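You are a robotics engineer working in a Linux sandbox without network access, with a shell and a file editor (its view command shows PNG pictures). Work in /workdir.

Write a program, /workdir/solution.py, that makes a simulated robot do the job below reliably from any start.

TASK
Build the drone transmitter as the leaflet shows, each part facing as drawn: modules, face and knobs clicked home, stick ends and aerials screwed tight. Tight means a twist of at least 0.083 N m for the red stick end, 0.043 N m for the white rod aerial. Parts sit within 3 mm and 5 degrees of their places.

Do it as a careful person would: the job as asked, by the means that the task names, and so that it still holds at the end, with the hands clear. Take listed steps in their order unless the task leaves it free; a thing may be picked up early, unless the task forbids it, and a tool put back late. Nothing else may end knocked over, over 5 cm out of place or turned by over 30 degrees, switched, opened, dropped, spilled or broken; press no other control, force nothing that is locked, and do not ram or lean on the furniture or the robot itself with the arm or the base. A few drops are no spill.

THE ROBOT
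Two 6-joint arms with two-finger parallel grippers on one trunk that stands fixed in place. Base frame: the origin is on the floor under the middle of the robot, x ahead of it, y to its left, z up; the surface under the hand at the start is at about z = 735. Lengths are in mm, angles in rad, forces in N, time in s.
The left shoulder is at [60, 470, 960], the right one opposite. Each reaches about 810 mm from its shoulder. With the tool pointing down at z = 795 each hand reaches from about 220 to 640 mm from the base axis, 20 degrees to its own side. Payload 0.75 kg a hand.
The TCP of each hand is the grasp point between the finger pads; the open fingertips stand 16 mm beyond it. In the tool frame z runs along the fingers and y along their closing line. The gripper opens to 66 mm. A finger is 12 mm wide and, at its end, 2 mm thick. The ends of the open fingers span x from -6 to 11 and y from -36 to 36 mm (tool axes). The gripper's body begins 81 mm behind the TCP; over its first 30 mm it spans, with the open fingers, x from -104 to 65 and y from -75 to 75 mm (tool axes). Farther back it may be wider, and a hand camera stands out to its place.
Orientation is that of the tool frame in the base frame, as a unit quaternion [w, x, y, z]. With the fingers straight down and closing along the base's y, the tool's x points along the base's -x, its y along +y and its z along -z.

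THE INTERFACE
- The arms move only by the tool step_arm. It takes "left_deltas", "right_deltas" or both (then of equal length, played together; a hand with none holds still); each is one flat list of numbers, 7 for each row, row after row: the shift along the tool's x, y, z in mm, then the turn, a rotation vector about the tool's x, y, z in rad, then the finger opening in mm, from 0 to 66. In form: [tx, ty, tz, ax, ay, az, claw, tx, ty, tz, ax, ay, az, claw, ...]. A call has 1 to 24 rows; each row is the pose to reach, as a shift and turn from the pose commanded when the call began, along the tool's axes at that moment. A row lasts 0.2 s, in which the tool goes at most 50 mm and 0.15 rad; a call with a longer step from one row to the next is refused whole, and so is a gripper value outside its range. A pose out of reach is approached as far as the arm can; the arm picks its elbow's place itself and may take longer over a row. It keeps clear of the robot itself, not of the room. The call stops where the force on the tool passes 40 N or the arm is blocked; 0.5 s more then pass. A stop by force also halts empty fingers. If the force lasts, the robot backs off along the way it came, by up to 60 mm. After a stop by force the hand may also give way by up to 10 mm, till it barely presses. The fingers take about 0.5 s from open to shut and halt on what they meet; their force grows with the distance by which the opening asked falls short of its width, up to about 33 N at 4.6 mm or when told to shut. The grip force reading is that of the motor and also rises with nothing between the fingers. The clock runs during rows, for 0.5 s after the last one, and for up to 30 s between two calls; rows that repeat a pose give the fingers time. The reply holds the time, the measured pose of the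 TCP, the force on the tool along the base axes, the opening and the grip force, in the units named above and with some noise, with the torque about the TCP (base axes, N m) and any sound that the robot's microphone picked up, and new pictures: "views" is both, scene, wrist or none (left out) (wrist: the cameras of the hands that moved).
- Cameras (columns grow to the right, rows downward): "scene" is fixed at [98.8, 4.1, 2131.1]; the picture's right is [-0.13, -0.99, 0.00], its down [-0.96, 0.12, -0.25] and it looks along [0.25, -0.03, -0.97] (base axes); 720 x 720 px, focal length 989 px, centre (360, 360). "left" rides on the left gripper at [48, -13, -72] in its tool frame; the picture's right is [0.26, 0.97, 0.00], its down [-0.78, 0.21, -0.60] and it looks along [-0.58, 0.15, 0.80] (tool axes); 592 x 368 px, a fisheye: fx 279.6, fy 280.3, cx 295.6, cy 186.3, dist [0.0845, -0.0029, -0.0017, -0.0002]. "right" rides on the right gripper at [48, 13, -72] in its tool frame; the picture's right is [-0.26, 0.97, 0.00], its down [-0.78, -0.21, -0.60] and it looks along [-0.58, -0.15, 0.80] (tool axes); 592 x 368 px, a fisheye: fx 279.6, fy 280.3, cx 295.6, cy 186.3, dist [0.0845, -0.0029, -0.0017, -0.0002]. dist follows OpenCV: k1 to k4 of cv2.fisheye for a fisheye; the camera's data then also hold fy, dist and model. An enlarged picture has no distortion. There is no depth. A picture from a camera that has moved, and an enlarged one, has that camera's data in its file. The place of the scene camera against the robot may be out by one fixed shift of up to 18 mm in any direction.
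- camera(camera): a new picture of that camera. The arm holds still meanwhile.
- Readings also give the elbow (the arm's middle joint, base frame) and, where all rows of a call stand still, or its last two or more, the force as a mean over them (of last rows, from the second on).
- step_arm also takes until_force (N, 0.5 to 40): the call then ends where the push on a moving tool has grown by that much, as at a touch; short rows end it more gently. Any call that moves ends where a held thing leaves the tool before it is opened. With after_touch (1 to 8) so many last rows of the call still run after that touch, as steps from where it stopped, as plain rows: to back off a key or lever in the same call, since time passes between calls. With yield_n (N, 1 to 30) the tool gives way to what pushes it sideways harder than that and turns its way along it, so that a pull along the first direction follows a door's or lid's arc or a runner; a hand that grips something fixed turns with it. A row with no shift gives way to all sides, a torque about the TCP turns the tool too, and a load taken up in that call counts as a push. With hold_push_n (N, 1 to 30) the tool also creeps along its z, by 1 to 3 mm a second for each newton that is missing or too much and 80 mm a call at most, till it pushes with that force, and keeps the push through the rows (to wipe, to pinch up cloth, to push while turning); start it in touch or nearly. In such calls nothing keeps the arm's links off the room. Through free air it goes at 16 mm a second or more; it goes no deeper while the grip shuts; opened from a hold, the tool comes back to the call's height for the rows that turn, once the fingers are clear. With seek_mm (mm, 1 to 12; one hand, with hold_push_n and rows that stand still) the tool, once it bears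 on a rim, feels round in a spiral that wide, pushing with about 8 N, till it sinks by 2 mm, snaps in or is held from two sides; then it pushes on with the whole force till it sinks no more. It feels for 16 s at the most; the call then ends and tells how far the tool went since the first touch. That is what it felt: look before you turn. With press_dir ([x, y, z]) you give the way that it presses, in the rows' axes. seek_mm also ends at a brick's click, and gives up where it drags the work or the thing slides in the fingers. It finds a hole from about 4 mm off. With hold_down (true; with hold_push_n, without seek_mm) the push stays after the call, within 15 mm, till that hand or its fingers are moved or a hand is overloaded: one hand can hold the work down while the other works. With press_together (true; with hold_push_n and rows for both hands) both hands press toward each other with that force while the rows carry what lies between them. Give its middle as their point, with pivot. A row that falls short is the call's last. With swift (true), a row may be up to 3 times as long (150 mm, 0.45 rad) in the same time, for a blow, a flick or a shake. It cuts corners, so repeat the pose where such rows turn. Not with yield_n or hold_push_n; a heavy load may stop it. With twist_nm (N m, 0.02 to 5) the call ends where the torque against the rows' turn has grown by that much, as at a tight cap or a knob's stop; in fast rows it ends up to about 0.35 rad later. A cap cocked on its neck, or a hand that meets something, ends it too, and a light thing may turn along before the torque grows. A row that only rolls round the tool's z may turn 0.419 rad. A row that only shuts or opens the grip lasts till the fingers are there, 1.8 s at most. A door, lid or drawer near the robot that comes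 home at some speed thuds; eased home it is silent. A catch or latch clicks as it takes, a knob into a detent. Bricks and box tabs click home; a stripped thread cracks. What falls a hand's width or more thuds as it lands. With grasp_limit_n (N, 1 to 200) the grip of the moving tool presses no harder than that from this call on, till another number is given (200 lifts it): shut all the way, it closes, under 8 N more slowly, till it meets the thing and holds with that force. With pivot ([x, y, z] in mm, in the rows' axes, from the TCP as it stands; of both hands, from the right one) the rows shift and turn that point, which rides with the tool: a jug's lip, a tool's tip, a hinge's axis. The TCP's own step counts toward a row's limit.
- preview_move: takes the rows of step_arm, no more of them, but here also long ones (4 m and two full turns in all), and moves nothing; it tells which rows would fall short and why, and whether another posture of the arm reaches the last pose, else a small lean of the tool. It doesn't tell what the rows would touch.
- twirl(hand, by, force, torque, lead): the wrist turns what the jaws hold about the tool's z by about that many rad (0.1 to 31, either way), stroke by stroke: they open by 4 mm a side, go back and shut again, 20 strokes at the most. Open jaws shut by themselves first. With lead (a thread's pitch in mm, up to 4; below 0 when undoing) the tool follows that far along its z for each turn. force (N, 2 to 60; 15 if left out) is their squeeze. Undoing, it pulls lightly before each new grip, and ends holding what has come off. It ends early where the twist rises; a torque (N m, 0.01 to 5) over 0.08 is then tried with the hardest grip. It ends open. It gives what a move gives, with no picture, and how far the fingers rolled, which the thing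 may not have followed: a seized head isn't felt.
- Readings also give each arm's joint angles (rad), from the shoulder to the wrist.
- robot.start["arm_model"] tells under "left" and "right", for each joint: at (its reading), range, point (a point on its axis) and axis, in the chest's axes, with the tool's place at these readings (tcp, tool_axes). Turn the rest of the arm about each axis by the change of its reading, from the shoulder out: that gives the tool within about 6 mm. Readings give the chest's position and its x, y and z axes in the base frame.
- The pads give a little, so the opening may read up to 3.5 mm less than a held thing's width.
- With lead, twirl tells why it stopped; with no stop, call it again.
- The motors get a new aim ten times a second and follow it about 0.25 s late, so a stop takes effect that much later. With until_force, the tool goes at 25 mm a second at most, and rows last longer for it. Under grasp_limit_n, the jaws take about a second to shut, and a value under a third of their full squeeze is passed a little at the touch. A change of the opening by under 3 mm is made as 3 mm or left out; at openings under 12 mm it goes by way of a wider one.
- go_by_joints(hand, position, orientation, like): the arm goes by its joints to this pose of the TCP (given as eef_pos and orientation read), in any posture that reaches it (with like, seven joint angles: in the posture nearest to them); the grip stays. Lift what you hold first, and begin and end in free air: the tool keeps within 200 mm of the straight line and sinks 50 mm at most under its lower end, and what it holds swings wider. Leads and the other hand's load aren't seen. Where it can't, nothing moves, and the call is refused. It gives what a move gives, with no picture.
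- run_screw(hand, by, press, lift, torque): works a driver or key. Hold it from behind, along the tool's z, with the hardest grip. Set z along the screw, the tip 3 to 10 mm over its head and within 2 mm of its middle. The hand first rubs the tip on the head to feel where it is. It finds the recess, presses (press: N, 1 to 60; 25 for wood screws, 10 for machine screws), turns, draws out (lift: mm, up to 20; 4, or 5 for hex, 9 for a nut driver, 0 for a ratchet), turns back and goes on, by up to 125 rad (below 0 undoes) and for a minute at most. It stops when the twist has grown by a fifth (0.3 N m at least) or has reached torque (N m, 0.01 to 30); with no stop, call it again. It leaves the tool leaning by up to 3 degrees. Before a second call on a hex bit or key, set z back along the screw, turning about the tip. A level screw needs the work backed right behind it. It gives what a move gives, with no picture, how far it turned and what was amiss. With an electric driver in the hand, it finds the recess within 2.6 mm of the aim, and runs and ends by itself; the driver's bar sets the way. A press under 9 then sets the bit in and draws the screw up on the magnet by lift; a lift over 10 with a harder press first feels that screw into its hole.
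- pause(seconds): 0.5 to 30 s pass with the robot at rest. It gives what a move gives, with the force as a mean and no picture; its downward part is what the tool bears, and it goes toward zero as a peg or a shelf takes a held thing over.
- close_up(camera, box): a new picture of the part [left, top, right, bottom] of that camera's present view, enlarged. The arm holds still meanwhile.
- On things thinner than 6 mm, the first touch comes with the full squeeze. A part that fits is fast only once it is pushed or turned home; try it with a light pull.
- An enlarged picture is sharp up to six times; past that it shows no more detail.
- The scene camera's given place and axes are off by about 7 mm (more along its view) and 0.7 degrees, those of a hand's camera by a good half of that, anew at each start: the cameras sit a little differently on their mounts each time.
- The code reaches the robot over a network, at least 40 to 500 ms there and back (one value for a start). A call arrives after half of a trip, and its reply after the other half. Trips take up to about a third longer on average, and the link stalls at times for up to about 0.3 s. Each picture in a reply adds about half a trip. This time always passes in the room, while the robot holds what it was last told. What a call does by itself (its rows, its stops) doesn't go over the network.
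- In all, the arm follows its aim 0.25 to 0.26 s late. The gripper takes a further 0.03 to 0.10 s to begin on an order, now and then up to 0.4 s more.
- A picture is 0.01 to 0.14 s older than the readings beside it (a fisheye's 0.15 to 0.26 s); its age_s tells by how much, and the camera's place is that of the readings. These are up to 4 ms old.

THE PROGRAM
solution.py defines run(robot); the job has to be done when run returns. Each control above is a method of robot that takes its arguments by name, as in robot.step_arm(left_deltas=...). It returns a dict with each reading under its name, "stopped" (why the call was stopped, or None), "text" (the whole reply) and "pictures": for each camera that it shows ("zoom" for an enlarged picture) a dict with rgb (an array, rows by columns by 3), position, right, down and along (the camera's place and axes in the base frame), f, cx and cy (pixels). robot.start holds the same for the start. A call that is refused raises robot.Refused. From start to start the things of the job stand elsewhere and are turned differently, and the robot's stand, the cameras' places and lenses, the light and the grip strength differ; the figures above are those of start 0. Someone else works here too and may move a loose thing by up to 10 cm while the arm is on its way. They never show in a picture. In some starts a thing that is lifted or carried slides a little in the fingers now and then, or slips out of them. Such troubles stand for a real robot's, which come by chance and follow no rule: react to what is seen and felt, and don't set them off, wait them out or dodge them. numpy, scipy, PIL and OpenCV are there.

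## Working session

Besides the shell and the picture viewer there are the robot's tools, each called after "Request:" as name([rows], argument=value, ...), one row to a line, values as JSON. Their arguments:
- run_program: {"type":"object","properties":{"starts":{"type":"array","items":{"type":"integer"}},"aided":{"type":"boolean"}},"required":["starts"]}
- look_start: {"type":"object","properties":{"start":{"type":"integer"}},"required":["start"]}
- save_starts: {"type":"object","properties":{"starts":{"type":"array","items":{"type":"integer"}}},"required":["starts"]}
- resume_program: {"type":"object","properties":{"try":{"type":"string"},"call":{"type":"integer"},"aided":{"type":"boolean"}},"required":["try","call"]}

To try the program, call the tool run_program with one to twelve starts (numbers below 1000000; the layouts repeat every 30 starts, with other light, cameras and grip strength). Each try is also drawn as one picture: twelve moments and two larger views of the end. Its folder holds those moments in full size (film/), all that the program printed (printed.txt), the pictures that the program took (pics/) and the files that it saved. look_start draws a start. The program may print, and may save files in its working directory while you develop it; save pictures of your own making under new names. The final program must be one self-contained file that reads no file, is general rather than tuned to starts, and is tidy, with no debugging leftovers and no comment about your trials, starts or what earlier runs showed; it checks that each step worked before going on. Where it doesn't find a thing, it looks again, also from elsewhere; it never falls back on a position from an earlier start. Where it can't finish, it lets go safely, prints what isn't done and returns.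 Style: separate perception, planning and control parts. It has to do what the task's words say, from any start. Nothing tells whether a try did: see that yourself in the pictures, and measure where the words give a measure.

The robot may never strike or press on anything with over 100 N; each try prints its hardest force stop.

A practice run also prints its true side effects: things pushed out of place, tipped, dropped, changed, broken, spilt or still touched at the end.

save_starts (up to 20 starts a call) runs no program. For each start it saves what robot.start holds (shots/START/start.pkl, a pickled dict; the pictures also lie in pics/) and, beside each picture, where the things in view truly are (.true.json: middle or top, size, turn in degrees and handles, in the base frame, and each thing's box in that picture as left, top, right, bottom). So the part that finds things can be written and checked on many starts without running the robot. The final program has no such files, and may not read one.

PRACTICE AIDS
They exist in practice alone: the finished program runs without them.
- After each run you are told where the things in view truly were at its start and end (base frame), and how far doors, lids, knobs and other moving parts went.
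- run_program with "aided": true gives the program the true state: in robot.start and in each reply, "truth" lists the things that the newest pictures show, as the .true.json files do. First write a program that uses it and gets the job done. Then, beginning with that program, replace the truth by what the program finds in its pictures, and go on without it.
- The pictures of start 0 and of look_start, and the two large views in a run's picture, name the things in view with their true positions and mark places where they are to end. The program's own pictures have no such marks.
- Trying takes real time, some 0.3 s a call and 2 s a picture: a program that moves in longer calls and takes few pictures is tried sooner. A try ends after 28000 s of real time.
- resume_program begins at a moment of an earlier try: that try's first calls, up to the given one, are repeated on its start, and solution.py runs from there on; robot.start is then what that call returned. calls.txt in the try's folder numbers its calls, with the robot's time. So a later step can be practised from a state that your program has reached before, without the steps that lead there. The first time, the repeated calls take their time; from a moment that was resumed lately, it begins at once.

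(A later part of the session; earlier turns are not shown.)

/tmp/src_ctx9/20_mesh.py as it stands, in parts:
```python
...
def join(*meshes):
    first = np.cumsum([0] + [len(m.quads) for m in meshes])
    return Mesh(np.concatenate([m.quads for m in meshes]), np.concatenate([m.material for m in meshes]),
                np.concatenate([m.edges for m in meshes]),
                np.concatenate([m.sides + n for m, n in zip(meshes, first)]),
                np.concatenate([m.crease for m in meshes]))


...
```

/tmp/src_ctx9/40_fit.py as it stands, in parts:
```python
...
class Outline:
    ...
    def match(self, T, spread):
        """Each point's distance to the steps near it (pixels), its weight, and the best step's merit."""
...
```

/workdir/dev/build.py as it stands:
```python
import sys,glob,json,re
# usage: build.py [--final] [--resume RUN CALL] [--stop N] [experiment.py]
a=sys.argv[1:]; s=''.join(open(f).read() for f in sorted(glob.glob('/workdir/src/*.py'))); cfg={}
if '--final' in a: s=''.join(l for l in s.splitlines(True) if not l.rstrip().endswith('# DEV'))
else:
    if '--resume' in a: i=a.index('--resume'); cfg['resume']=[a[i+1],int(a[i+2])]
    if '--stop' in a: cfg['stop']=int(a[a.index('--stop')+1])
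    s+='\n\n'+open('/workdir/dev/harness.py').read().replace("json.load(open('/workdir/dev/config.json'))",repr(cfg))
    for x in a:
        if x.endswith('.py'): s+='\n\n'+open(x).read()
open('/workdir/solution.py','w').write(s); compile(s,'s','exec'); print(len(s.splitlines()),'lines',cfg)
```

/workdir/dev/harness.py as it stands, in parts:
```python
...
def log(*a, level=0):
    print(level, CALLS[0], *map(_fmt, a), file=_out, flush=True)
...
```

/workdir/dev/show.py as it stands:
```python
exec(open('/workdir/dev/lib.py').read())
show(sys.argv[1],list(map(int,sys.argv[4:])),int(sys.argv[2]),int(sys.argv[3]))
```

```bash
cd /workdir && ls runs | awk -F_ '{print $1}' | uniq -c | tail -12 | tr '\n' ';'; echo; grep -l "slipped out" runs/*/log.txt | while read f; do echo "== $f"; grep -n -B4 "slipped out" $f | grep -v settle | cut -c1-170 | tail -5; done | head -70; cat /tmp/fz_a.txt /tmp/fz_b.txt | wc -l; grep -hv " ok " /tmp/fz_a.txt /tmp/fz_b.txt | cut -c1-200 | head
```

```text
      1 026;      1 027;      1 028;      1 029;      1 030;      8 031;      8 032;      4 033;      8 034;      4 035;     12 036;      6 037;
== runs/032_start10/log.txt
259-1 285   press f -1 height 11.5 miss [-0.3 -0.2 -11.5 | 0.1 0.3 -0.0] F [-5.2 -3.4 4.2] gap 16.30 wait 0
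260-1 286   press f -0 height 9.0 miss [-0.5 -1.4 -9.0 | -0.0 0.4 -0.0] F [-1.3 -0.9 2.6] gap 0.00 wait 0
261-0 287 REPLY step_arm stopped in row 1 (right hand): the held thing left the tool; the commanded pose is now the measured one []
262-1 287   press f -1 height 8.6 miss [-0.9 -1.4 -8.6 | -0.0 0.5 -0.1] F [3.8 1.5 0.1] gap 0.00 wait 0
263:0 287 SETBACK the board slipped out
== runs/033_start14/log.txt
222-1 188   gap 57.0 of 58.0 [-0.6 -0.7 -3.0 | -0.2 0.1 -0.2]
223-1 191   load support 0.64 [0.2 0.3 5.7 | -0.7 0.1 0.4]
224-0 191 insert battery [0.0 -47.0 6.0]
225-0 192 REPLY step_arm stopped in row 1 (right hand): the held thing left the tool; the commanded pose is now the measured one []
226:0 192 SETBACK the battery slipped out
== runs/034_start4/log.txt
--
713-1 867   at grip [-0.7 -0.0 0.9 | 0.2 0.5 -0.5]
714-1 868   gap 38.8 of 39.5 [-1.2 -0.9 -0.6 | -0.0 0.7 -0.6]
715-0 870 REPLY step_arm stopped in row 3 (right hand): the held thing left the tool; the commanded pose is now the measured one []
716:0 870 SETBACK the stick unit slipped out
== runs/036_start17/log.txt
637-1 845   at grip [0.2 -0.4 -0.1 | 0.1 -0.1 -0.3]
638-1 846   gap 38.9 of 39.5 [-0.4 0.3 -0.0 | 0.3 -0.0 -0.3]
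639-0 848 REPLY step_arm stopped in row 5 (left hand): the held thing left the tool; the commanded pose is now the measured one []
640:0 848 SETBACK the stick unit slipped out
2
```

```bash
cd /workdir && cat dev/harness.py | cut -c1-240; cat dev/sum.py | cut -c1-240
```

```text
import pickle, io, time, os, traceback, json
CONFIG = json.load(open('/workdir/dev/config.json'))
_out = open('log.txt', 'w'); _keep = open('keep.pkl', 'wb'); CALLS = [0]; _last = {}
_NAMES = {k.name: k for k in KINDS + LOADED_HOLDERS}
def _fmt(x):
    if isinstance(x, np.ndarray):
        if x.shape == (6,): return '[%.1f %.1f %.1f | %.1f %.1f %.1f]' % (*x[:3], *(x[3:] / DEG))
        return '[' + ' '.join('%.1f' % v for v in x.ravel()) + ']'
    if isinstance(x, tuple): return ' '.join(map(_fmt, x))
    if isinstance(x, float): return '%.2f' % x
    return str(x)
def log(*a, level=0):
    print(level, CALLS[0], *map(_fmt, a), file=_out, flush=True)
def keep(tag, view, what, prior, found, others):
    if CONFIG.get('keep', True):
        f32 = lambda m: dict(quads=m.quads.astype(np.float32), material=m.material.astype(np.uint8))
        what = what.name
        pickle.dump(dict(tag=tag, call=_last['pic'], T=view.T, mat=view.usual_mat, hand=view.hand.quads.astype(np.float32), what=what,
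                         prior=(prior.T, prior.cov), found=(found.T, found.cov, found.support),
                         seats=list(SEATS), things=[(t.kind.name, t.T) for t in _last['job'].scene.things]), _keep); _keep.flush()
class _P(pickle.Pickler):
    def persistent_id(self, o):
        if isinstance(o, Kind) and o is _NAMES.get(o.name): return o.name
        if isinstance(o, Proxy): return 'robot'
        if isinstance(o, type) and o.__name__ in globals() and o is globals()[o.__name__] and o.__module__ == Job.__module__: return 'class ' + o.__name__
class _U(pickle.Unpickler):
    def persistent_load(self, n): return _last['robot'] if n == 'robot' else globals()[n[6:]] if n.startswith('class ') else _NAMES[n]
def checkpoint(job):
    s = job.__dict__.pop('survey', None); _P(open('ck_%d.pkl' % CALLS[0], 'wb')).dump(job); log('CHECKPOINT', 't %.0f' % _last.get('t', 0), 'cpu %.0f' % time.process_time())
    if CONFIG.get('stop') and len(job.scene.fitted) >= CONFIG['stop']: raise Stuck('dev stop')
_cmd = {}; _jf = open('joints.pkl', 'wb')
def _joints(kw, r):
    for w in _last['job'].workers:
        rows = kw.get(w.side + '_deltas')
        if rows:
            rows = np.reshape(rows, (-1, 7)); q = w.joints_read(r); C = _cmd.get(w.side, w.chain.forward(w.q))
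            way = [w.chain.joints(C @ pose(x[:3], rot(x[3:6]))) for x in rows]
            _cmd[w.side] = w.chain.forward(q if r['stopped'] else way[-1])
            pickle.dump(dict(call=CALLS[0], side=w.side, before=w.chain.joints(C), way=np.array(way), q0=w.q, q=q, load=w.load and w.load.kind.name, stopped=r['stopped'],
                             lever=w.chain.load(q), force=r[w.side + '_contact_force'], by=[f.name for f in traceback.extract_stack()[-7:-2]]), _jf); _jf.flush()
class Proxy:
    def __init__(self, robot): self._r = robot; self.start = robot.start; self.Refused = robot.Refused
    def __getattr__(self, name):
        def call(**kw):
            r = getattr(self._r, name)(**kw); CALLS[0] += 1; _last['t'] = r.get('time_s', _last.get('t'))
            if name == 'step_arm': _joints(kw, r)
            if name == 'go_by_joints': _cmd[kw['hand']] = pose(kw['position'], Rotation.from_quat(np.roll(kw['orientation'], -1)).as_matrix())
            if name == 'close_up': _last['pic'] = CALLS[0]
            else:
                extra = [l for l in r['text'].splitlines() if not l.startswith(('left', 'right', 'time_s', 'chest', 'stopped', 'stops so far'))]
                if extra or r['stopped']: log('REPLY', name, r['stopped'], extra)
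            return r
        return call
_Job = Job
SEATS = []; _join = Scene.join_to_base
def _j(self, thing, seat): SEATS.append((thing.kind.name, seat)); self.seats_dev = list(SEATS); _join(self, thing, seat)
Scene.join_to_base = _j
def _make(robot):
    if CONFIG.get('resume'):
        job = _U(open('/workdir/runs/%s/ck_%d.pkl' % tuple(CONFIG['resume']), 'rb')).load(); CALLS[0] = CONFIG['resume'][1]
    else: job = _Job(robot)
    _last['job'] = job; SEATS[:] = getattr(job.scene, 'seats_dev', [])
    return job
def run(robot):
    _last['robot'] = robot = Proxy(robot); job = _make(robot)
    try:
        (experiment if 'experiment' in globals() else main)(job)
    except Exception as e: log('EXC', traceback.format_exc()); print(repr(e))
    log('END', 't %.0f' % _last.get('t', 0), 'cpu %.0f' % time.process_time())
def main(job):
    if job.scene.things:
        job.survey = lambda: None
        if len(job.scene.fitted) > job.done:
            kind, seat = STEPS[job.done]
            if kind.thread: job.persist(job.fitter.tighten, kind, seat)
            job.done += 1
    try: job.build(); print('built')
    except (Stuck, Setback) as e: log('STUCK', e); print('stuck', e)
    if not CONFIG.get('stop'): job.stand_clear()
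import sys,re,glob,os
# one compact line per run: events
for run in sorted(glob.glob('/workdir/runs/%s_*'%sys.argv[1]),key=lambda p:int(p.split('start')[-1])):
    if len(sys.argv)>2 and run.split('start')[-1] not in sys.argv[2:]: continue
    ev=[]; n=0
    for l in open(run+'/log.txt'):
        w=l.split()
        if not w: continue
        if not w[0].isdigit():
            if 'Error' in l or 'Refused' in l: ev.append(l.strip()[:120])
            continue
        if w[0]!='0': continue
        c,t=w[1],' '.join(w[2:])
        if t.startswith('SETBACK'): ev.append(f'{c}:{t[8:].replace("the ","")}')
        elif t.startswith(('WIGGLE','AGAIN','push home','STUCK','EXC','gone')): ev.append(f'{c}:{t[:50]}')
        elif t.startswith('REPLY'):
            if 'stopped' in t: ev.append(f'{c}:STOP({re.sub(r".*hand.: ","",t).split(";")[0][:34]})') if 'torque grew' not in t and 'left the tool' not in t else None
            m=re.search(r"heard: ([^']*)",t)
            if m and m[1]!='snap': ev.append(f'{c}:<{m[1]}>')
        elif t.startswith('lacking') and '[]' not in t: ev.append(t)
        elif t.startswith('mount False'): ev.append(t[:11])
        elif t.startswith('inspect'):
            n+=1; m=re.search(r'inspect (.*) support (\S+) (\S+) \[(.*) \| (.*)\]',t); d=[float(x) for x in (m[4]+' '+m[5]).split()]
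            if max(map(abs,d[:2]))>1.5 or abs(d[2])>2.5 or max(map(abs,d[3:]))>2.5 or float(m[3])<.35: ev.append(f'{c}:insp {m[1]} s{m[3]} [{m[4]}|{m[5]}]')
        elif t.startswith('END'): ev.append(f'END {c} calls, {t[4:]}')
    print(os.path.basename(run),f'({n})','; '.join(ev))
```

```bash
cd /workdir && cat > dev/slides.py <<'E'
import re,glob,sys
for run in sorted(sum((glob.glob('/workdir/runs/%s_*'%r) for r in sys.argv[1:]),[])):
    k=0; out=[]; name=''
    for l in open(run+'/log.txt'):
        m=re.match(r'0 \d+ take (\w+) ([a-z ]+) \[',l)
        if m: k=0; name=m[2]
        m=re.match(r'1 (\d+)\s+load support (\S+) \[(.*) \| (.*)\]',l)
        if m:
            d=[float(x) for x in (m[3]+' '+m[4]).split()]
            if max(abs(d[0]),abs(d[1]))>2.5 or abs(d[2])>3 or max(map(abs,d[3:5]))>4: out.append(f'{m[1]} {name[:7]}#{k} s{m[2]} {m[3]}|{m[4]}')
            k+=1
    if out: print(run.split('/')[-1],'; '.join(out))
E
python3 dev/slides.py 034 035 036 | cut -c1-420 | head -30
```

```text
034_start1 166 battery#0 s0.55 -0.3 -0.0 3.4|-0.1 1.2 0.0; 216 board#1 s0.66 1.6 -0.2 4.3|1.0 -0.5 -0.8; 479 motor#1 s0.47 -0.2 -0.1 3.6|0.3 1.4 0.0
034_start10 122 battery#0 s0.58 -0.1 -0.2 -3.1|0.4 -2.2 -0.5; 427 display#0 s0.66 -5.0 0.3 1.2|4.1 0.3 8.6; 877 stick u#0 s0.80 2.0 -0.3 3.1|-0.3 0.4 0.6; 1801 aerial#0 s0.41 3.4 -0.6 -0.7|0.4 3.1 -0.0
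034_start3 1931 aerial#2 s0.09 -4.7 -0.6 0.4|0.6 -3.0 0.0
034_start4 386 radio m#0 s0.46 1.3 0.2 -3.8|-0.1 -1.6 -0.2
034_start5 201 battery#1 s0.68 1.3 0.3 6.1|-0.8 1.9 -0.4; 490 motor#0 s0.63 -2.9 -0.1 -0.8|-0.5 -1.5 0.2
034_start6 621 toggle #0 s0.60 -6.9 0.1 -2.7|-0.4 -1.7 -0.4
034_start8 202 board#1 s0.68 0.1 -0.1 4.4|0.3 0.7 -0.7
036_start12 407 display#0 s0.05 3.4 -0.1 1.2|-0.0 -0.3 -0.0; 415 display#1 s0.05 4.2 -0.0 1.4|0.0 -0.1 -0.1
036_start14 810 stick u#1 s0.61 0.6 -0.1 3.6|0.2 1.5 -0.1
036_start16 978 stick u#1 s0.58 0.7 0.1 5.2|-0.2 1.1 1.5
036_start17 254 board#1 s0.75 2.2 0.1 4.3|-0.5 2.8 0.0; 1049 face#1 s0.60 -0.2 0.1 3.3|-0.3 -0.1 0.0
036_start19 851 stick u#1 s0.73 -3.6 -0.3 1.9|0.5 -2.6 0.4
036_start7 690 toggle #0 s0.57 -2.6 -0.3 -0.5|0.2 -0.6 -0.1
036_start9 290 radio m#0 s0.54 -2.3 0.0 3.3|0.3 -2.0 -0.2; 1069 knob#0 s0.70 -2.3 -0.3 -5.0|0.2 -0.3 -0.0
```

```bash
cd /workdir && python3 dev/build.py && df -h /workdir | tail -1 && du -sh runs && cat /tmp/fz_a.txt /tmp/fz_b.txt | wc -l
```

```text
2669 lines {}
/dev/vda        252G   14G   68G  17% /
11G	runs
6
```

Request:
run_program(starts=[60,61,62,64,65,66,68,70,75,72,76,79])

```text
start 60: the program ran to its end; ended at 2720 s after 1908 calls; force stops 0; side effects: none; picture: runs/038_start60/film.png
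truly, at the start (base frame, mm): grey transmitter base middle [562.0, -70.0, 749.0], turned -30.0 degrees; green transmitter board middle [471.0, 98.0, 743.0], turned -75.0 degrees; teal transmitter battery middle [395.0, -94.0, 747.0], turned 27.0 degrees; control stick unit middle [667.0, 308.0, 762.0], turned 34.0 degrees; orange toggle switch unit middle [545.0, 272.0, 761.0], turned -176.0 degrees; silver vibration motor middle [381.0, 133.0, 748.0], turned -171.0 degrees; control stick unit middle [631.0, 155.0, 762.0], turned -92.0 degrees; orange toggle switch unit middle [395.0, 46.0, 761.0], turned -90.0 degrees; silver vibration motor middle [325.0, -137.0, 748.0], turned -176.0 degrees; blue display module middle [386.0, 292.0, 744.0], turned 163.0 degrees; silver radio module middle [637.0, 239.0, 744.0], turned -5.0 degrees; cream transmitter face middle [690.0, -339.0, 751.0], turned 161.0 degrees; red stick end middle [371.0, -212.0, 741.0], turned 86.0 degrees; yellow-topped knob middle [488.0, -314.0, 742.0], turned -69.0 degrees; white rod aerial middle [366.0, -319.0, 793.0], turned -120.0 degrees; red stick end middle [388.0, -38.0, 741.0], turned -87.0 degrees
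truly, at the end (base frame, mm): grey transmitter base middle [495.0, -329.0, 749.0], turned -15.0 degrees; green transmitter board middle [495.0, -326.0, 749.0], turned -15.0 degrees; teal transmitter battery middle [480.0, -385.0, 753.0], turned -15.0 degrees; control stick unit middle [544.0, -345.0, 768.0], turned -15.0 degrees; orange toggle switch unit middle [559.0, -304.0, 767.0], turned 165.0 degrees; silver vibration motor middle [535.0, -395.0, 754.0], turned 165.0 degrees; control stick unit middle [444.0, -319.0, 768.0], turned -15.0 degrees; orange toggle switch unit middle [450.0, -276.0, 767.0], turned -15.0 degrees; silver vibration motor middle [427.0, -367.0, 754.0], turned -87.0 degrees; blue display module middle [491.0, -344.0, 760.0], turned -15.0 degrees; silver radio module middle [500.0, -308.0, 759.0], turned -15.0 degrees; cream transmitter face middle [492.0, -339.0, 772.0], turned -15.0 degrees; red stick end middle [444.0, -319.0, 795.0], turned 130.0 degrees; yellow-topped knob middle [531.0, -296.0, 782.0], turned -64.0 degrees; white rod aerial middle [551.0, -271.0, 803.0], turned -90.0 degrees; red stick end middle [544.0, -345.0, 795.0], turned 154.0 degrees
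built

start 61: the program ran to its end; ended at 2149 s after 1554 calls; force stops 0; side effects: none; picture: runs/038_start61/film.png
truly, at the start (base frame, mm): grey transmitter base middle [513.0, -116.0, 749.0], turned 38.0 degrees; green transmitter board middle [543.0, 370.0, 743.0], turned -74.0 degrees; teal transmitter battery middle [365.0, 193.0, 747.0], turned -105.0 degrees; control stick unit middle [510.0, 98.0, 762.0], turned -161.0 degrees; orange toggle switch unit middle [323.0, 54.0, 761.0], turned -162.0 degrees; silver vibration motor middle [423.0, 354.0, 748.0], turned -155.0 degrees; control stick unit middle [614.0, 57.0, 762.0], turned -167.0 degrees; orange toggle switch unit middle [328.0, -86.0, 761.0], turned 97.0 degrees; silver vibration motor middle [450.0, 46.0, 748.0], turned 32.0 degrees; blue display module middle [642.0, 240.0, 744.0], turned 129.0 degrees; silver radio module middle [345.0, 4.0, 744.0], turned -174.0 degrees; cream transmitter face middle [532.0, -380.0, 751.0], turned 103.0 degrees; red stick end middle [371.0, 40.0, 741.0], turned -25.0 degrees; yellow-topped knob middle [394.0, -301.0, 742.0], turned -176.0 degrees; white rod aerial middle [379.0, -373.0, 793.0], turned -121.0 degrees; red stick end middle [304.0, -171.0, 741.0], turned 172.0 degrees
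truly, at the end (base frame, mm): grey transmitter base middle [411.0, -212.0, 749.0], turned 35.0 degrees; teal transmitter battery middle [444.0, -258.0, 753.0], turned 35.0 degrees; control stick unit middle [370.0, -244.0, 768.0], turned -145.0 degrees; orange toggle switch unit middle [434.0, -146.0, 767.0], turned -145.0 degrees; silver vibration motor middle [488.0, -223.0, 754.0], turned -165.0 degrees; control stick unit middle [455.0, -184.0, 768.0], turned -146.0 degrees; orange toggle switch unit middle [342.0, -211.0, 767.0], turned 35.0 degrees; silver vibration motor middle [396.0, -288.0, 754.0], turned -96.0 degrees; blue display module middle [420.0, -224.0, 760.0], turned 35.0 degrees; silver radio module middle [398.0, -193.0, 759.0], turned -145.0 degrees; cream transmitter face middle [417.0, -220.0, 772.0], turned 35.0 degrees; red stick end middle [455.0, -184.0, 795.0], turned -56.0 degrees; yellow-topped knob middle [365.0, -193.0, 782.0], turned -125.0 degrees; white rod aerial middle [403.0, -131.0, 803.0], turned -56.0 degrees; red stick end middle [370.0, -244.0, 795.0], turned 33.0 degrees; yellow-topped knob middle [410.0, -162.0, 782.0], turned 149.0 degrees
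built

start 62: the program ran to its end; ended at 1599 s after 1145 calls; force stops 0; side effects: remote kit stick0 is still touched; picture: runs/038_start62/film.png
truly, at the start (base frame, mm): grey transmitter base middle [568.0, 11.0, 749.0], turned -164.0 degrees; green transmitter board middle [373.0, 8.0, 743.0], turned 26.0 degrees; teal transmitter battery middle [387.0, 337.0, 747.0], turned 101.0 degrees; control stick unit middle [673.0, 218.0, 762.0], turned 141.0 degrees; orange toggle switch unit middle [538.0, 261.0, 761.0], turned 128.0 degrees; silver vibration motor middle [365.0, -73.0, 748.0], turned -4.0 degrees; control stick unit middle [527.0, 412.0, 762.0], turned 71.0 degrees; orange toggle switch unit middle [280.0, 146.0, 761.0], turned 9.0 degrees; silver vibration motor middle [477.0, 137.0, 748.0], turned 170.0 degrees; blue display module middle [359.0, 257.0, 744.0], turned 145.0 degrees; silver radio module middle [304.0, 375.0, 744.0], turned -33.0 degrees; cream transmitter face middle [604.0, -230.0, 751.0], turned 6.0 degrees; red stick end middle [380.0, -152.0, 741.0], turned 170.0 degrees; yellow-topped knob middle [319.0, -78.0, 742.0], turned 107.0 degrees; white rod aerial middle [445.0, -321.0, 793.0], turned -95.0 degrees; red stick end middle [436.0, -74.0, 741.0], turned -106.0 degrees
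truly, at the end (base frame, mm): grey transmitter base middle [373.0, -171.0, 749.0], turned -177.0 degrees; green transmitter board middle [374.0, -174.0, 749.0], turned -177.0 degrees; teal transmitter battery middle [370.0, -114.0, 753.0], turned -177.0 degrees; control stick unit middle [338.0, 469.0, 988.0], turned 175.0 degrees; orange toggle switch unit middle [320.0, -214.0, 767.0], turned 3.0 degrees; silver vibration motor middle [426.0, -115.0, 754.0], turned 22.0 degrees; control stick unit middle [527.0, 412.0, 762.0], turned 71.0 degrees; orange toggle switch unit middle [432.0, -209.0, 767.0], turned 3.0 degrees; silver vibration motor middle [315.0, -121.0, 754.0], turned 154.0 degrees; blue display module middle [373.0, -156.0, 760.0], turned -177.0 degrees; silver radio module middle [375.0, -193.0, 759.0], turned 2.0 degrees; cream transmitter face middle [604.0, -230.0, 751.0], turned 6.0 degrees; red stick end middle [318.0, -296.0, 741.0], turned -29.0 degrees; yellow-topped knob middle [317.0, -16.0, 742.0], turned 107.0 degrees; white rod aerial middle [445.0, -321.0, 793.0], turned -95.0 degrees; red stick end middle [459.0, -517.0, 741.0], turned 29.0 degrees
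stuck the stick unit cannot be found

start 64: the program ran to its end; ended at 2465 s after 1772 calls; force stops 0; side effects: none; picture: runs/038_start64/film.png
truly, at the start (base frame, mm): grey transmitter base middle [521.0, -138.0, 749.0], turned -88.0 degrees; green transmitter board middle [481.0, 14.0, 743.0], turned -88.0 degrees; teal transmitter battery middle [385.0, 137.0, 747.0], turned -104.0 degrees; control stick unit middle [390.0, -20.0, 762.0], turned 12.0 degrees; orange toggle switch unit middle [504.0, 206.0, 761.0], turned -60.0 degrees; silver vibration motor middle [620.0, 44.0, 748.0], turned 115.0 degrees; control stick unit middle [305.0, 139.0, 762.0], turned -28.0 degrees; orange toggle switch unit middle [318.0, -54.0, 761.0], turned -77.0 degrees; silver vibration motor middle [372.0, -112.0, 748.0], turned -168.0 degrees; blue display module middle [326.0, 245.0, 744.0], turned -122.0 degrees; silver radio module middle [573.0, 59.0, 744.0], turned -56.0 degrees; cream transmitter face middle [492.0, -362.0, 751.0], turned -111.0 degrees; red stick end middle [447.0, 102.0, 741.0], turned -55.0 degrees; yellow-topped knob middle [244.0, -35.0, 742.0], turned -152.0 degrees; white rod aerial middle [299.0, -393.0, 793.0], turned -113.0 degrees; red stick end middle [371.0, -533.0, 741.0], turned -37.0 degrees
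truly, at the end (base frame, mm): grey transmitter base middle [387.0, -185.0, 749.0], turned -97.0 degrees; green transmitter board middle [391.0, -185.0, 749.0], turned -97.0 degrees; teal transmitter battery middle [330.0, -178.0, 753.0], turned -97.0 degrees; control stick unit middle [391.0, -133.0, 768.0], turned 83.0 degrees; orange toggle switch unit middle [421.0, -245.0, 767.0], turned -97.0 degrees; silver vibration motor middle [327.0, -234.0, 754.0], turned -37.0 degrees; control stick unit middle [378.0, -236.0, 768.0], turned 83.0 degrees; orange toggle switch unit middle [434.0, -134.0, 767.0], turned -97.0 degrees; silver vibration motor middle [340.0, -123.0, 754.0], turned -171.0 degrees; blue display module middle [373.0, -183.0, 760.0], turned -97.0 degrees; silver radio module middle [410.0, -187.0, 759.0], turned -97.0 degrees; cream transmitter face middle [376.0, -183.0, 772.0], turned -97.0 degrees; red stick end middle [378.0, -236.0, 795.0], turned -122.0 degrees; yellow-topped knob middle [425.0, -216.0, 782.0], turned -163.0 degrees; white rod aerial middle [452.0, -233.0, 803.0], turned -67.0 degrees; red stick end middle [391.0, -133.0, 795.0], turned 46.0 degrees
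built

start 65: the program ran to its end; ended at 2739 s after 1872 calls; force stops 0; side effects: none; picture: runs/038_start65/film.png
truly, at the start (base frame, mm): grey transmitter base middle [475.0, -131.0, 749.0], turned -178.0 degrees; green transmitter board middle [551.0, 59.0, 743.0], turned 9.0 degrees; teal transmitter battery middle [623.0, -123.0, 747.0], turned 41.0 degrees; control stick unit middle [482.0, 336.0, 762.0], turned 135.0 degrees; orange toggle switch unit middle [616.0, 121.0, 761.0], turned 87.0 degrees; silver vibration motor middle [491.0, 9.0, 748.0], turned -70.0 degrees; control stick unit middle [456.0, 80.0, 762.0], turned -17.0 degrees; orange toggle switch unit middle [304.0, 234.0, 761.0], turned -142.0 degrees; silver vibration motor middle [460.0, 234.0, 748.0], turned -118.0 degrees; blue display module middle [367.0, 73.0, 744.0], turned 48.0 degrees; silver radio module middle [397.0, -260.0, 744.0], turned 147.0 degrees; cream transmitter face middle [542.0, -358.0, 751.0], turned 37.0 degrees; red stick end middle [285.0, 46.0, 741.0], turned -93.0 degrees; yellow-topped knob middle [326.0, -122.0, 742.0], turned -97.0 degrees; white rod aerial middle [378.0, -366.0, 793.0], turned -95.0 degrees; red stick end middle [534.0, -17.0, 741.0], turned 113.0 degrees
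truly, at the end (base frame, mm): grey transmitter base middle [430.0, -231.0, 749.0], turned -170.0 degrees; green transmitter board middle [431.0, -235.0, 749.0], turned -170.0 degrees; control stick unit middle [378.0, -238.0, 768.0], turned 11.0 degrees; orange toggle switch unit middle [382.0, -281.0, 767.0], turned 10.0 degrees; control stick unit middle [481.0, -219.0, 768.0], turned -170.0 degrees; orange toggle switch unit middle [493.0, -261.0, 767.0], turned -169.0 degrees; silver vibration motor middle [366.0, -189.0, 754.0], turned -139.0 degrees; blue display module middle [427.0, -218.0, 760.0], turned -170.0 degrees; silver radio module middle [434.0, -254.0, 759.0], turned -170.0 degrees; cream transmitter face middle [428.0, -221.0, 772.0], turned -170.0 degrees; red stick end middle [481.0, -219.0, 795.0], turned -42.0 degrees; yellow-topped knob middle [464.0, -267.0, 782.0], turned -147.0 degrees; white rod aerial middle [403.0, -308.0, 803.0], turned -61.0 degrees; red stick end middle [378.0, -238.0, 795.0], turned 16.0 degrees; yellow-topped knob middle [411.0, -277.0, 782.0], turned -130.0 degrees; white rod aerial middle [482.0, -294.0, 803.0], turned -124.0 degrees
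built

start 66: the program ran to its end; ended at 2271 s after 1702 calls; force stops 0; side effects: none; picture: runs/038_start66/film.png
truly, at the start (base frame, mm): grey transmitter base middle [472.0, -120.0, 749.0], turned 80.0 degrees; green transmitter board middle [502.0, 53.0, 743.0], turned 91.0 degrees; teal transmitter battery middle [331.0, -90.0, 747.0], turned -139.0 degrees; control stick unit middle [600.0, 277.0, 762.0], turned 43.0 degrees; orange toggle switch unit middle [452.0, 347.0, 761.0], turned 21.0 degrees; silver vibration motor middle [285.0, 46.0, 748.0], turned 14.0 degrees; control stick unit middle [335.0, -14.0, 762.0], turned 175.0 degrees; orange toggle switch unit middle [565.0, 4.0, 761.0], turned 101.0 degrees; silver vibration motor middle [581.0, 82.0, 748.0], turned -115.0 degrees; blue display module middle [456.0, 149.0, 744.0], turned 54.0 degrees; silver radio module middle [399.0, 240.0, 744.0], turned 146.0 degrees; cream transmitter face middle [551.0, -457.0, 751.0], turned 95.0 degrees; red stick end middle [437.0, 70.0, 741.0], turned -124.0 degrees; yellow-topped knob middle [642.0, -106.0, 742.0], turned 68.0 degrees; white rod aerial middle [373.0, -333.0, 793.0], turned -125.0 degrees; red stick end middle [338.0, 41.0, 741.0], turned -78.0 degrees
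truly, at the end (base frame, mm): grey transmitter base middle [422.0, -212.0, 749.0], turned 125.0 degrees; green transmitter board middle [419.0, -214.0, 749.0], turned 125.0 degrees; teal transmitter battery middle [469.0, -179.0, 753.0], turned 125.0 degrees; control stick unit middle [394.0, -168.0, 768.0], turned 125.0 degrees; orange toggle switch unit middle [357.0, -189.0, 767.0], turned 125.0 degrees; silver vibration motor middle [498.0, -227.0, 754.0], turned 4.0 degrees; control stick unit middle [454.0, -253.0, 768.0], turned 125.0 degrees; orange toggle switch unit middle [421.0, -281.0, 767.0], turned -55.0 degrees; silver vibration motor middle [434.0, -135.0, 754.0], turned -104.0 degrees; blue display module middle [434.0, -204.0, 760.0], turned 125.0 degrees; silver radio module middle [403.0, -225.0, 759.0], turned -55.0 degrees; cream transmitter face middle [431.0, -206.0, 772.0], turned 125.0 degrees; red stick end middle [394.0, -168.0, 795.0], turned 75.0 degrees; yellow-topped knob middle [373.0, -214.0, 782.0], turned 147.0 degrees; white rod aerial middle [341.0, -220.0, 803.0], turned -115.0 degrees; red stick end middle [454.0, -253.0, 795.0], turned -33.0 degrees
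built

start 68: the program ran to its end; ended at 2241 s after 1737 calls; force stops 0; side effects: none; picture: runs/038_start68/film.png
truly, at the start (base frame, mm): grey transmitter base middle [510.0, -37.0, 749.0], turned 176.0 degrees; green transmitter board middle [585.0, 220.0, 743.0], turned 61.0 degrees; teal transmitter battery middle [319.0, 42.0, 747.0], turned -30.0 degrees; control stick unit middle [358.0, 116.0, 762.0], turned -111.0 degrees; orange toggle switch unit middle [283.0, 233.0, 761.0], turned -86.0 degrees; silver vibration motor middle [527.0, 136.0, 748.0], turned 103.0 degrees; control stick unit middle [322.0, 366.0, 762.0], turned 0.0 degrees; orange toggle switch unit middle [466.0, 335.0, 761.0], turned 168.0 degrees; silver vibration motor middle [329.0, 263.0, 748.0], turned 173.0 degrees; blue display module middle [623.0, 376.0, 744.0], turned 164.0 degrees; silver radio module middle [370.0, 179.0, 744.0], turned 32.0 degrees; cream transmitter face middle [543.0, -290.0, 751.0], turned -8.0 degrees; red stick end middle [378.0, -457.0, 741.0], turned -48.0 degrees; yellow-topped knob middle [452.0, 77.0, 742.0], turned -45.0 degrees; white rod aerial middle [307.0, -292.0, 793.0], turned -114.0 degrees; red stick end middle [381.0, -294.0, 741.0], turned -164.0 degrees
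truly, at the end (base frame, mm): grey transmitter base middle [379.0, -175.0, 749.0], turned -128.0 degrees; green transmitter board middle [382.0, -177.0, 749.0], turned -128.0 degrees; teal transmitter battery middle [334.0, -140.0, 753.0], turned -128.0 degrees; control stick unit middle [409.0, -133.0, 768.0], turned -128.0 degrees; orange toggle switch unit middle [445.0, -156.0, 767.0], turned -128.0 degrees; silver vibration motor middle [371.0, -98.0, 754.0], turned 81.0 degrees; control stick unit middle [345.0, -215.0, 768.0], turned -129.0 degrees; orange toggle switch unit middle [377.0, -244.0, 767.0], turned 52.0 degrees; silver vibration motor middle [302.0, -186.0, 754.0], turned -124.0 degrees; blue display module middle [367.0, -166.0, 760.0], turned -128.0 degrees; silver radio module middle [397.0, -189.0, 759.0], turned 52.0 degrees; cream transmitter face middle [370.0, -169.0, 772.0], turned -127.0 degrees; red stick end middle [345.0, -215.0, 795.0], turned -31.0 degrees; yellow-topped knob middle [395.0, -222.0, 782.0], turned -58.0 degrees; white rod aerial middle [410.0, -250.0, 803.0], turned -83.0 degrees; red stick end middle [409.0, -133.0, 795.0], turned -31.0 degrees
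built

start 70: the program ran to its end; ended at 2676 s after 1854 calls; force stops 0; side effects: none; picture: runs/038_start70/film.png
truly, at the start (base frame, mm): grey transmitter base middle [520.0, -24.0, 749.0], turned -89.0 degrees; green transmitter board middle [598.0, 137.0, 743.0], turned 113.0 degrees; teal transmitter battery middle [504.0, 375.0, 747.0], turned 120.0 degrees; control stick unit middle [648.0, -30.0, 762.0], turned 168.0 degrees; orange toggle switch unit middle [477.0, 278.0, 761.0], turned 44.0 degrees; silver vibration motor middle [293.0, 197.0, 748.0], turned 22.0 degrees; control stick unit middle [365.0, 102.0, 762.0], turned 161.0 degrees; orange toggle switch unit middle [376.0, 203.0, 761.0], turned 20.0 degrees; silver vibration motor middle [328.0, -142.0, 748.0], turned -147.0 degrees; blue display module middle [678.0, 186.0, 744.0], turned -73.0 degrees; silver radio module middle [548.0, 270.0, 744.0], turned 171.0 degrees; cream transmitter face middle [535.0, -318.0, 751.0], turned 52.0 degrees; red stick end middle [334.0, 48.0, 741.0], turned -10.0 degrees; yellow-topped knob middle [478.0, 144.0, 742.0], turned -154.0 degrees; white rod aerial middle [379.0, -329.0, 793.0], turned -117.0 degrees; red stick end middle [369.0, -236.0, 741.0], turned 118.0 degrees
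truly, at the end (base frame, mm): grey transmitter base middle [414.0, -203.0, 749.0], turned -124.0 degrees; green transmitter board middle [417.0, -205.0, 749.0], turned -124.0 degrees; teal transmitter battery middle [367.0, -171.0, 753.0], turned -124.0 degrees; control stick unit middle [383.0, -245.0, 768.0], turned 55.0 degrees; orange toggle switch unit middle [417.0, -272.0, 767.0], turned -124.0 degrees; silver vibration motor middle [339.0, -220.0, 754.0], turned 29.0 degrees; control stick unit middle [441.0, -159.0, 768.0], turned -124.0 degrees; orange toggle switch unit middle [479.0, -179.0, 767.0], turned 56.0 degrees; silver vibration motor middle [401.0, -127.0, 754.0], turned -152.0 degrees; blue display module middle [402.0, -195.0, 760.0], turned -124.0 degrees; silver radio module middle [433.0, -216.0, 759.0], turned -124.0 degrees; cream transmitter face middle [406.0, -198.0, 772.0], turned -123.0 degrees; red stick end middle [383.0, -245.0, 795.0], turned -100.0 degrees; yellow-topped knob middle [434.0, -249.0, 782.0], turned 155.0 degrees; white rod aerial middle [451.0, -276.0, 803.0], turned -95.0 degrees; red stick end middle [441.0, -159.0, 795.0], turned 139.0 degrees
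built

start 75: the program ran to its end; ended at 2588 s after 1887 calls; force stops 0; side effects: none; picture: runs/038_start75/film.png
truly, at the start (base frame, mm): grey transmitter base middle [463.0, 49.0, 749.0], turned -86.0 degrees; green transmitter board middle [293.0, -17.0, 743.0], turned -39.0 degrees; teal transmitter battery middle [314.0, 166.0, 747.0], turned -169.0 degrees; control stick unit middle [443.0, 225.0, 762.0], turned -31.0 degrees; orange toggle switch unit middle [545.0, 362.0, 761.0], turned 15.0 degrees; silver vibration motor middle [306.0, 428.0, 748.0], turned -64.0 degrees; control stick unit middle [526.0, 209.0, 762.0], turned 14.0 degrees; orange toggle switch unit middle [298.0, 95.0, 761.0], turned 151.0 degrees; silver vibration motor middle [301.0, 388.0, 748.0], turned 171.0 degrees; blue display module middle [338.0, 312.0, 744.0], turned -44.0 degrees; silver radio module middle [585.0, 267.0, 744.0], turned 161.0 degrees; cream transmitter face middle [481.0, -163.0, 751.0], turned 7.0 degrees; red stick end middle [284.0, -147.0, 741.0], turned -107.0 degrees; yellow-topped knob middle [267.0, -270.0, 742.0], turned -164.0 degrees; white rod aerial middle [406.0, -282.0, 793.0], turned -86.0 degrees; red stick end middle [618.0, -48.0, 741.0], turned -11.0 degrees
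truly, at the end (base frame, mm): grey transmitter base middle [377.0, -148.0, 749.0], turned -135.0 degrees; green transmitter board middle [379.0, -151.0, 749.0], turned -135.0 degrees; teal transmitter battery middle [337.0, -107.0, 753.0], turned -135.0 degrees; control stick unit middle [412.0, -110.0, 768.0], turned -135.0 degrees; orange toggle switch unit middle [365.0, -216.0, 767.0], turned 45.0 degrees; silver vibration motor middle [299.0, -149.0, 754.0], turned -78.0 degrees; control stick unit middle [338.0, -183.0, 768.0], turned 44.0 degrees; orange toggle switch unit middle [445.0, -138.0, 767.0], turned 45.0 degrees; silver vibration motor middle [379.0, -71.0, 754.0], turned 110.0 degrees; blue display module middle [367.0, -138.0, 760.0], turned -136.0 degrees; silver radio module middle [393.0, -164.0, 759.0], turned 45.0 degrees; cream transmitter face middle [369.0, -140.0, 772.0], turned -135.0 degrees; red stick end middle [412.0, -110.0, 795.0], turned 8.0 degrees; yellow-topped knob middle [425.0, -158.0, 782.0], turned -176.0 degrees; white rod aerial middle [398.0, -226.0, 803.0], turned -91.0 degrees; red stick end middle [338.0, -183.0, 795.0], turned -23.0 degrees
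built

start 72: the program ran to its end; ended at 2577 s after 1726 calls; force stops 0; side effects: none; picture: runs/038_start72/film.png
truly, at the start (base frame, mm): grey transmitter base middle [443.0, -107.0, 749.0], turned 16.0 degrees; green transmitter board middle [510.0, 141.0, 743.0], turned 84.0 degrees; teal transmitter battery middle [607.0, -58.0, 747.0], turned 134.0 degrees; control stick unit middle [358.0, 376.0, 762.0], turned -68.0 degrees; orange toggle switch unit middle [431.0, 324.0, 761.0], turned -161.0 degrees; silver vibration motor middle [312.0, -97.0, 748.0], turned -94.0 degrees; control stick unit middle [624.0, 233.0, 762.0], turned -54.0 degrees; orange toggle switch unit middle [312.0, 123.0, 761.0], turned 60.0 degrees; silver vibration motor middle [496.0, 84.0, 748.0], turned 111.0 degrees; blue display module middle [692.0, 221.0, 744.0], turned 118.0 degrees; silver radio module middle [371.0, 181.0, 744.0], turned -26.0 degrees; cream transmitter face middle [539.0, -364.0, 751.0], turned -14.0 degrees; red stick end middle [580.0, -206.0, 741.0], turned 147.0 degrees; yellow-topped knob middle [623.0, -201.0, 742.0], turned 11.0 degrees; white rod aerial middle [365.0, -308.0, 793.0], turned -65.0 degrees; red stick end middle [424.0, 85.0, 741.0], turned 66.0 degrees
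truly, at the end (base frame, mm): grey transmitter base middle [391.0, -163.0, 749.0], turned 15.0 degrees; green transmitter board middle [390.0, -160.0, 749.0], turned 15.0 degrees; control stick unit middle [341.0, -179.0, 768.0], turned 15.0 degrees; orange toggle switch unit middle [434.0, -110.0, 767.0], turned -165.0 degrees; silver vibration motor middle [350.0, -229.0, 754.0], turned 179.0 degrees; control stick unit middle [442.0, -153.0, 768.0], turned 14.0 degrees; orange toggle switch unit middle [326.0, -139.0, 767.0], turned 15.0 degrees; silver vibration motor middle [458.0, -201.0, 754.0], turned 83.0 degrees; blue display module middle [394.0, -178.0, 760.0], turned 15.0 degrees; silver radio module middle [385.0, -142.0, 759.0], turned 14.0 degrees; cream transmitter face middle [393.0, -174.0, 772.0], turned 15.0 degrees; red stick end middle [341.0, -179.0, 795.0], turned 106.0 degrees; yellow-topped knob middle [406.0, -116.0, 782.0], turned 71.0 degrees; white rod aerial middle [334.0, -106.0, 803.0], turned -90.0 degrees; red stick end middle [442.0, -153.0, 795.0], turned -69.0 degrees; yellow-topped knob middle [354.0, -130.0, 782.0], turned -113.0 degrees
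built

start 76: the program ran to its end; ended at 2551 s after 1737 calls; force stops 0; side effects: none; picture: runs/038_start76/film.png
truly, at the start (base frame, mm): grey transmitter base middle [360.0, -46.0, 749.0], turned 13.0 degrees; green transmitter board middle [274.0, 328.0, 743.0], turned -174.0 degrees; teal transmitter battery middle [521.0, -63.0, 747.0], turned 59.0 degrees; control stick unit middle [491.0, 240.0, 762.0], turned 171.0 degrees; orange toggle switch unit middle [416.0, 223.0, 761.0], turned -89.0 degrees; silver vibration motor middle [411.0, 264.0, 748.0], turned 175.0 degrees; control stick unit middle [514.0, 37.0, 762.0], turned 43.0 degrees; orange toggle switch unit middle [480.0, 461.0, 761.0], turned 110.0 degrees; silver vibration motor middle [353.0, 412.0, 748.0], turned -124.0 degrees; blue display module middle [607.0, 316.0, 744.0], turned -22.0 degrees; silver radio module middle [354.0, 234.0, 744.0], turned 37.0 degrees; cream transmitter face middle [563.0, -213.0, 751.0], turned -89.0 degrees; red stick end middle [406.0, -235.0, 741.0], turned -113.0 degrees; yellow-topped knob middle [533.0, -412.0, 742.0], turned 3.0 degrees; white rod aerial middle [284.0, -299.0, 793.0], turned -104.0 degrees; red stick end middle [361.0, 150.0, 741.0], turned 105.0 degrees
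truly, at the end (base frame, mm): grey transmitter base middle [321.0, -122.0, 749.0], turned -2.0 degrees; green transmitter board middle [321.0, -119.0, 749.0], turned -2.0 degrees; control stick unit middle [373.0, -126.0, 768.0], turned 178.0 degrees; orange toggle switch unit middle [266.0, -80.0, 767.0], turned 178.0 degrees; silver vibration motor middle [264.0, -174.0, 754.0], turned 98.0 degrees; control stick unit middle [269.0, -123.0, 768.0], turned 179.0 degrees; orange toggle switch unit middle [378.0, -83.0, 767.0], turned -2.0 degrees; silver vibration motor middle [376.0, -177.0, 754.0], turned -142.0 degrees; blue display module middle [321.0, -137.0, 760.0], turned -2.0 degrees; silver radio module middle [322.0, -100.0, 759.0], turned -2.0 degrees; cream transmitter face middle [321.0, -133.0, 772.0], turned -2.0 degrees; red stick end middle [269.0, -123.0, 795.0], turned -39.0 degrees; yellow-topped knob middle [349.0, -81.0, 782.0], turned 62.0 degrees; white rod aerial middle [363.0, -53.0, 803.0], turned -61.0 degrees; red stick end middle [373.0, -126.0, 795.0], turned -54.0 degrees; yellow-topped knob middle [295.0, -80.0, 782.0], turned 140.0 degrees
built

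start 79: the program ran to its end; ended at 2343 s after 1762 calls; force stops 0; side effects: none; picture: runs/038_start79/film.png
truly, at the start (base frame, mm): grey transmitter base middle [478.0, -85.0, 749.0], turned -87.0 degrees; green transmitter board middle [403.0, 116.0, 743.0], turned -112.0 degrees; teal transmitter battery middle [392.0, 277.0, 747.0], turned 30.0 degrees; control stick unit middle [650.0, 296.0, 762.0], turned -70.0 degrees; orange toggle switch unit middle [466.0, 245.0, 761.0], turned 75.0 degrees; silver vibration motor middle [580.0, 265.0, 748.0], turned -154.0 degrees; control stick unit middle [620.0, 68.0, 762.0], turned -69.0 degrees; orange toggle switch unit middle [529.0, 218.0, 761.0], turned -103.0 degrees; silver vibration motor middle [294.0, -34.0, 748.0], turned 27.0 degrees; blue display module middle [606.0, -74.0, 744.0], turned -121.0 degrees; silver radio module middle [409.0, 334.0, 744.0], turned 22.0 degrees; cream transmitter face middle [593.0, -310.0, 751.0], turned -114.0 degrees; red stick end middle [406.0, -208.0, 741.0], turned -150.0 degrees; yellow-topped knob middle [330.0, -177.0, 742.0], turned -77.0 degrees; white rod aerial middle [438.0, -349.0, 793.0], turned -97.0 degrees; red stick end middle [614.0, -171.0, 741.0], turned -102.0 degrees
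truly, at the end (base frame, mm): grey transmitter base middle [369.0, -184.0, 749.0], turned -92.0 degrees; green transmitter board middle [373.0, -183.0, 749.0], turned -92.0 degrees; teal transmitter battery middle [312.0, -181.0, 753.0], turned -92.0 degrees; control stick unit middle [364.0, -235.0, 768.0], turned -93.0 degrees; orange toggle switch unit middle [412.0, -129.0, 767.0], turned 87.0 degrees; silver vibration motor middle [313.0, -237.0, 754.0], turned 157.0 degrees; control stick unit middle [369.0, -131.0, 768.0], turned -92.0 degrees; orange toggle switch unit middle [407.0, -241.0, 767.0], turned -92.0 degrees; silver vibration motor middle [318.0, -125.0, 754.0], turned 24.0 degrees; blue display module middle [355.0, -183.0, 760.0], turned -92.0 degrees; silver radio module middle [392.0, -184.0, 759.0], turned 87.0 degrees; cream transmitter face middle [358.0, -183.0, 772.0], turned -92.0 degrees; red stick end middle [369.0, -131.0, 795.0], turned 4.0 degrees; yellow-topped knob middle [412.0, -158.0, 782.0], turned -23.0 degrees; white rod aerial middle [438.0, -227.0, 803.0], turned -94.0 degrees; red stick end middle [364.0, -235.0, 795.0], turned -40.0 degrees
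built
```

```bash
cd /workdir; python3 dev/sum.py 038 | cut -c1-520; grep -n "SETBACK" runs/038_start62/log.txt | head; cat /tmp/fz_a.txt /tmp/fz_b.txt | wc -l; grep -hv " ok " /tmp/fz_a.txt /tmp/fz_b.txt | cut -c1-200 | head
```

```text
038_start60 (17) 233:board slipped out; 314:board is not where it was; 750:insp toggle switch s0.52 [1.1 -0.2 3.3|0.0 0.3 -0.3]; 1019:face slipped out; 1419:insp stick end s0.62 [-0.2 0.4 8.3|-6.0 9.8 -0.0]; END 1908 calls, t 2720 cpu 62
038_start61 (17) 1071:insp stick end s0.64 [-0.4 0.1 8.0|-7.0 12.0 0.0]; END 1554 calls, t 2149 cpu 51
038_start62 (8) 918:stick unit slipped out; 1142:STUCK the stick unit cannot be found; END 1145 calls, t 1599 cpu 43
038_start64 (17) 444:WIGGLE; END 1772 calls, t 2465 cpu 53
038_start65 (17) 902:stick unit slipped out; END 1872 calls, t 2739 cpu 57
038_start66 (17) 682:insp toggle switch s0.67 [-0.1 1.0 2.7|-0.3 -0.1 0.1]; 769:insp toggle switch s0.64 [0.4 -0.5 3.1|0.6 0.2 -0.1]; END 1702 calls, t 2271 cpu 54
038_start68 (17) 152:board is not where it was; END 1737 calls, t 2240 cpu 53
038_start70 (17) END 1854 calls, t 2676 cpu 58
038_start72 (17) 1030:WIGGLE; END 1726 calls, t 2577 cpu 52
038_start75 (17) END 1887 calls, t 2588 cpu 57
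038_start76 (17) END 1737 calls, t 2551 cpu 54
038_start79 (17) 722:insp toggle switch s0.56 [0.1 -0.8 2.7|-0.1 -0.0 -0.3]; 1069:WIGGLE; END 1762 calls, t 2343 cpu 55
694:0 918 SETBACK the stick unit slipped out
200
```

```bash
cd /workdir && W=170 dev/lg 038_start62 1 880 930 | tail -22; for r in 038_start60 038_start65; do grep -B5 "slipped out" runs/$r/log.txt | grep -v settle | cut -c1-160; done; python3 dev/show.py 038_start62 3 450 905 912 917 919 925 940
```

```text
888   press f -1 height 4.7 miss [0.1 -0.3 -4.7 | -0.3 -0.7 -0.1] F [-2.2 0.5 2.5] gap 13.00 wait 0
889   press f -1 height 2.3 miss [0.2 -0.1 -2.3 | -0.2 -0.8 -0.1] F [-1.3 -1.4 1.7] gap 13.00 wait 0
890   press f -1 height 0.8 miss [0.1 -0.3 -0.8 | -0.3 -0.7 -0.1] F [-0.9 0.6 5.4] gap 13.00 wait 0
891   press f -1 height 0.7 miss [0.0 -0.4 -0.7 | -0.3 -0.7 -0.1] F [-5.5 -3.9 9.2] gap 13.00 wait 0
892   press f 1 height 0.6 miss [-0.1 -0.6 -0.6 | -0.3 -0.7 -0.1] F [-2.1 -2.4 15.8] gap 13.00 wait 0
893   press f 3 height 0.6 miss [-0.2 -0.8 -0.6 | -0.4 -0.6 -0.1] F [-7.8 -5.5 14.8] gap 13.00 wait 0
894   press f 5 height 0.6 miss [-0.2 -1.0 -0.6 | -0.4 -0.7 -0.0] F [-2.3 -2.1 17.3] gap 13.00 wait 0
895   press f 6 height 0.5 miss [-0.4 -1.2 -0.5 | -0.5 -0.6 -0.0] F [-3.3 -0.6 24.2] gap 13.00 wait 0
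901   base support 0.66 [0.0 0.2 -0.4 | -0.0 0.0 0.0]
901 inspect toggle switch support 0 0.50 [0.2 0.4 0.8 | 0.2 -0.4 -0.1] clicked False
901 CHECKPOINT t 1240 cpu 33
903 take left stick unit [678.1 217.3 761.5] lean 30 cost 1.4
907   locate stick unit [-0.6 0.5 1.2 | -0.0 -0.0 -0.1]
910   locate stick unit [0.3 -0.1 0.1 | -0.0 -0.0 0.1]
915   at grip [-0.2 -0.3 0.2 | -0.4 0.0 -0.4]
916   gap 39.0 of 39.5 [0.3 -0.3 -0.2 | -0.5 -0.1 -0.3]
918 REPLY step_arm stopped in row 4 (left hand): the held thing left the tool; the commanded pose is now the measured one []
918 SETBACK the stick unit slipped out
923 blob [655.8 185.5 745.0] 11456 None
924 blob [610.2 243.7 745.0] 67 None
928 blob [352.5 230.9 745.0] 22534 None
929 blob [758.5 289.0 745.0] 549 None
1 228   at grip [0.2 -0.1 0.4 | -0.0 -0.1 0.1]
1 229   gap 44.4 of 45.7 [0.9 -1.0 1.1 | -0.1 -0.2 0.1]
1 232   load support 0.71 [0.2 -0.1 -0.4 | 0.2 0.0 -0.1]
0 232 leave board [362.5 -37.5 735.0] 1.00
0 233 REPLY step_arm stopped in row 16 (left hand): the held thing left the tool; the commanded pose is now the measured one []
0 233 SETBACK the board slipped out
--
1 1014   at grip [0.4 -0.2 0.8 | -0.3 0.6 0.3]
1 1015   gap 23.2 of 23.6 [0.9 -0.2 0.9 | -0.4 0.4 0.4]
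1 1018   load support 0.85 [-0.8 0.2 0.0 | -0.3 -0.1 -0.4]
0 1018 insert face [0.0 0.0 20.0]
0 1019 REPLY step_arm stopped in row 6 (right hand): the held thing left the tool; the commanded pose is now the measured one []
0 1019 SETBACK the face slipped out
1 897   at grip [-0.2 -0.4 -0.3 | 0.1 0.1 -0.1]
1 898   gap 42.9 of 43.5 [-0.2 -0.6 -0.5 | -0.1 -0.0 -0.1]
1 901   load support 0.88 [0.4 -0.1 -0.1 | -0.0 0.2 0.1]
0 901 leave stick unit [402.5 -77.5 735.0] 1.00
0 902 REPLY step_arm stopped in row 7 (left hand): the held thing left the tool; the commanded pose is now the measured one []
0 902 SETBACK the stick unit slipped out
```

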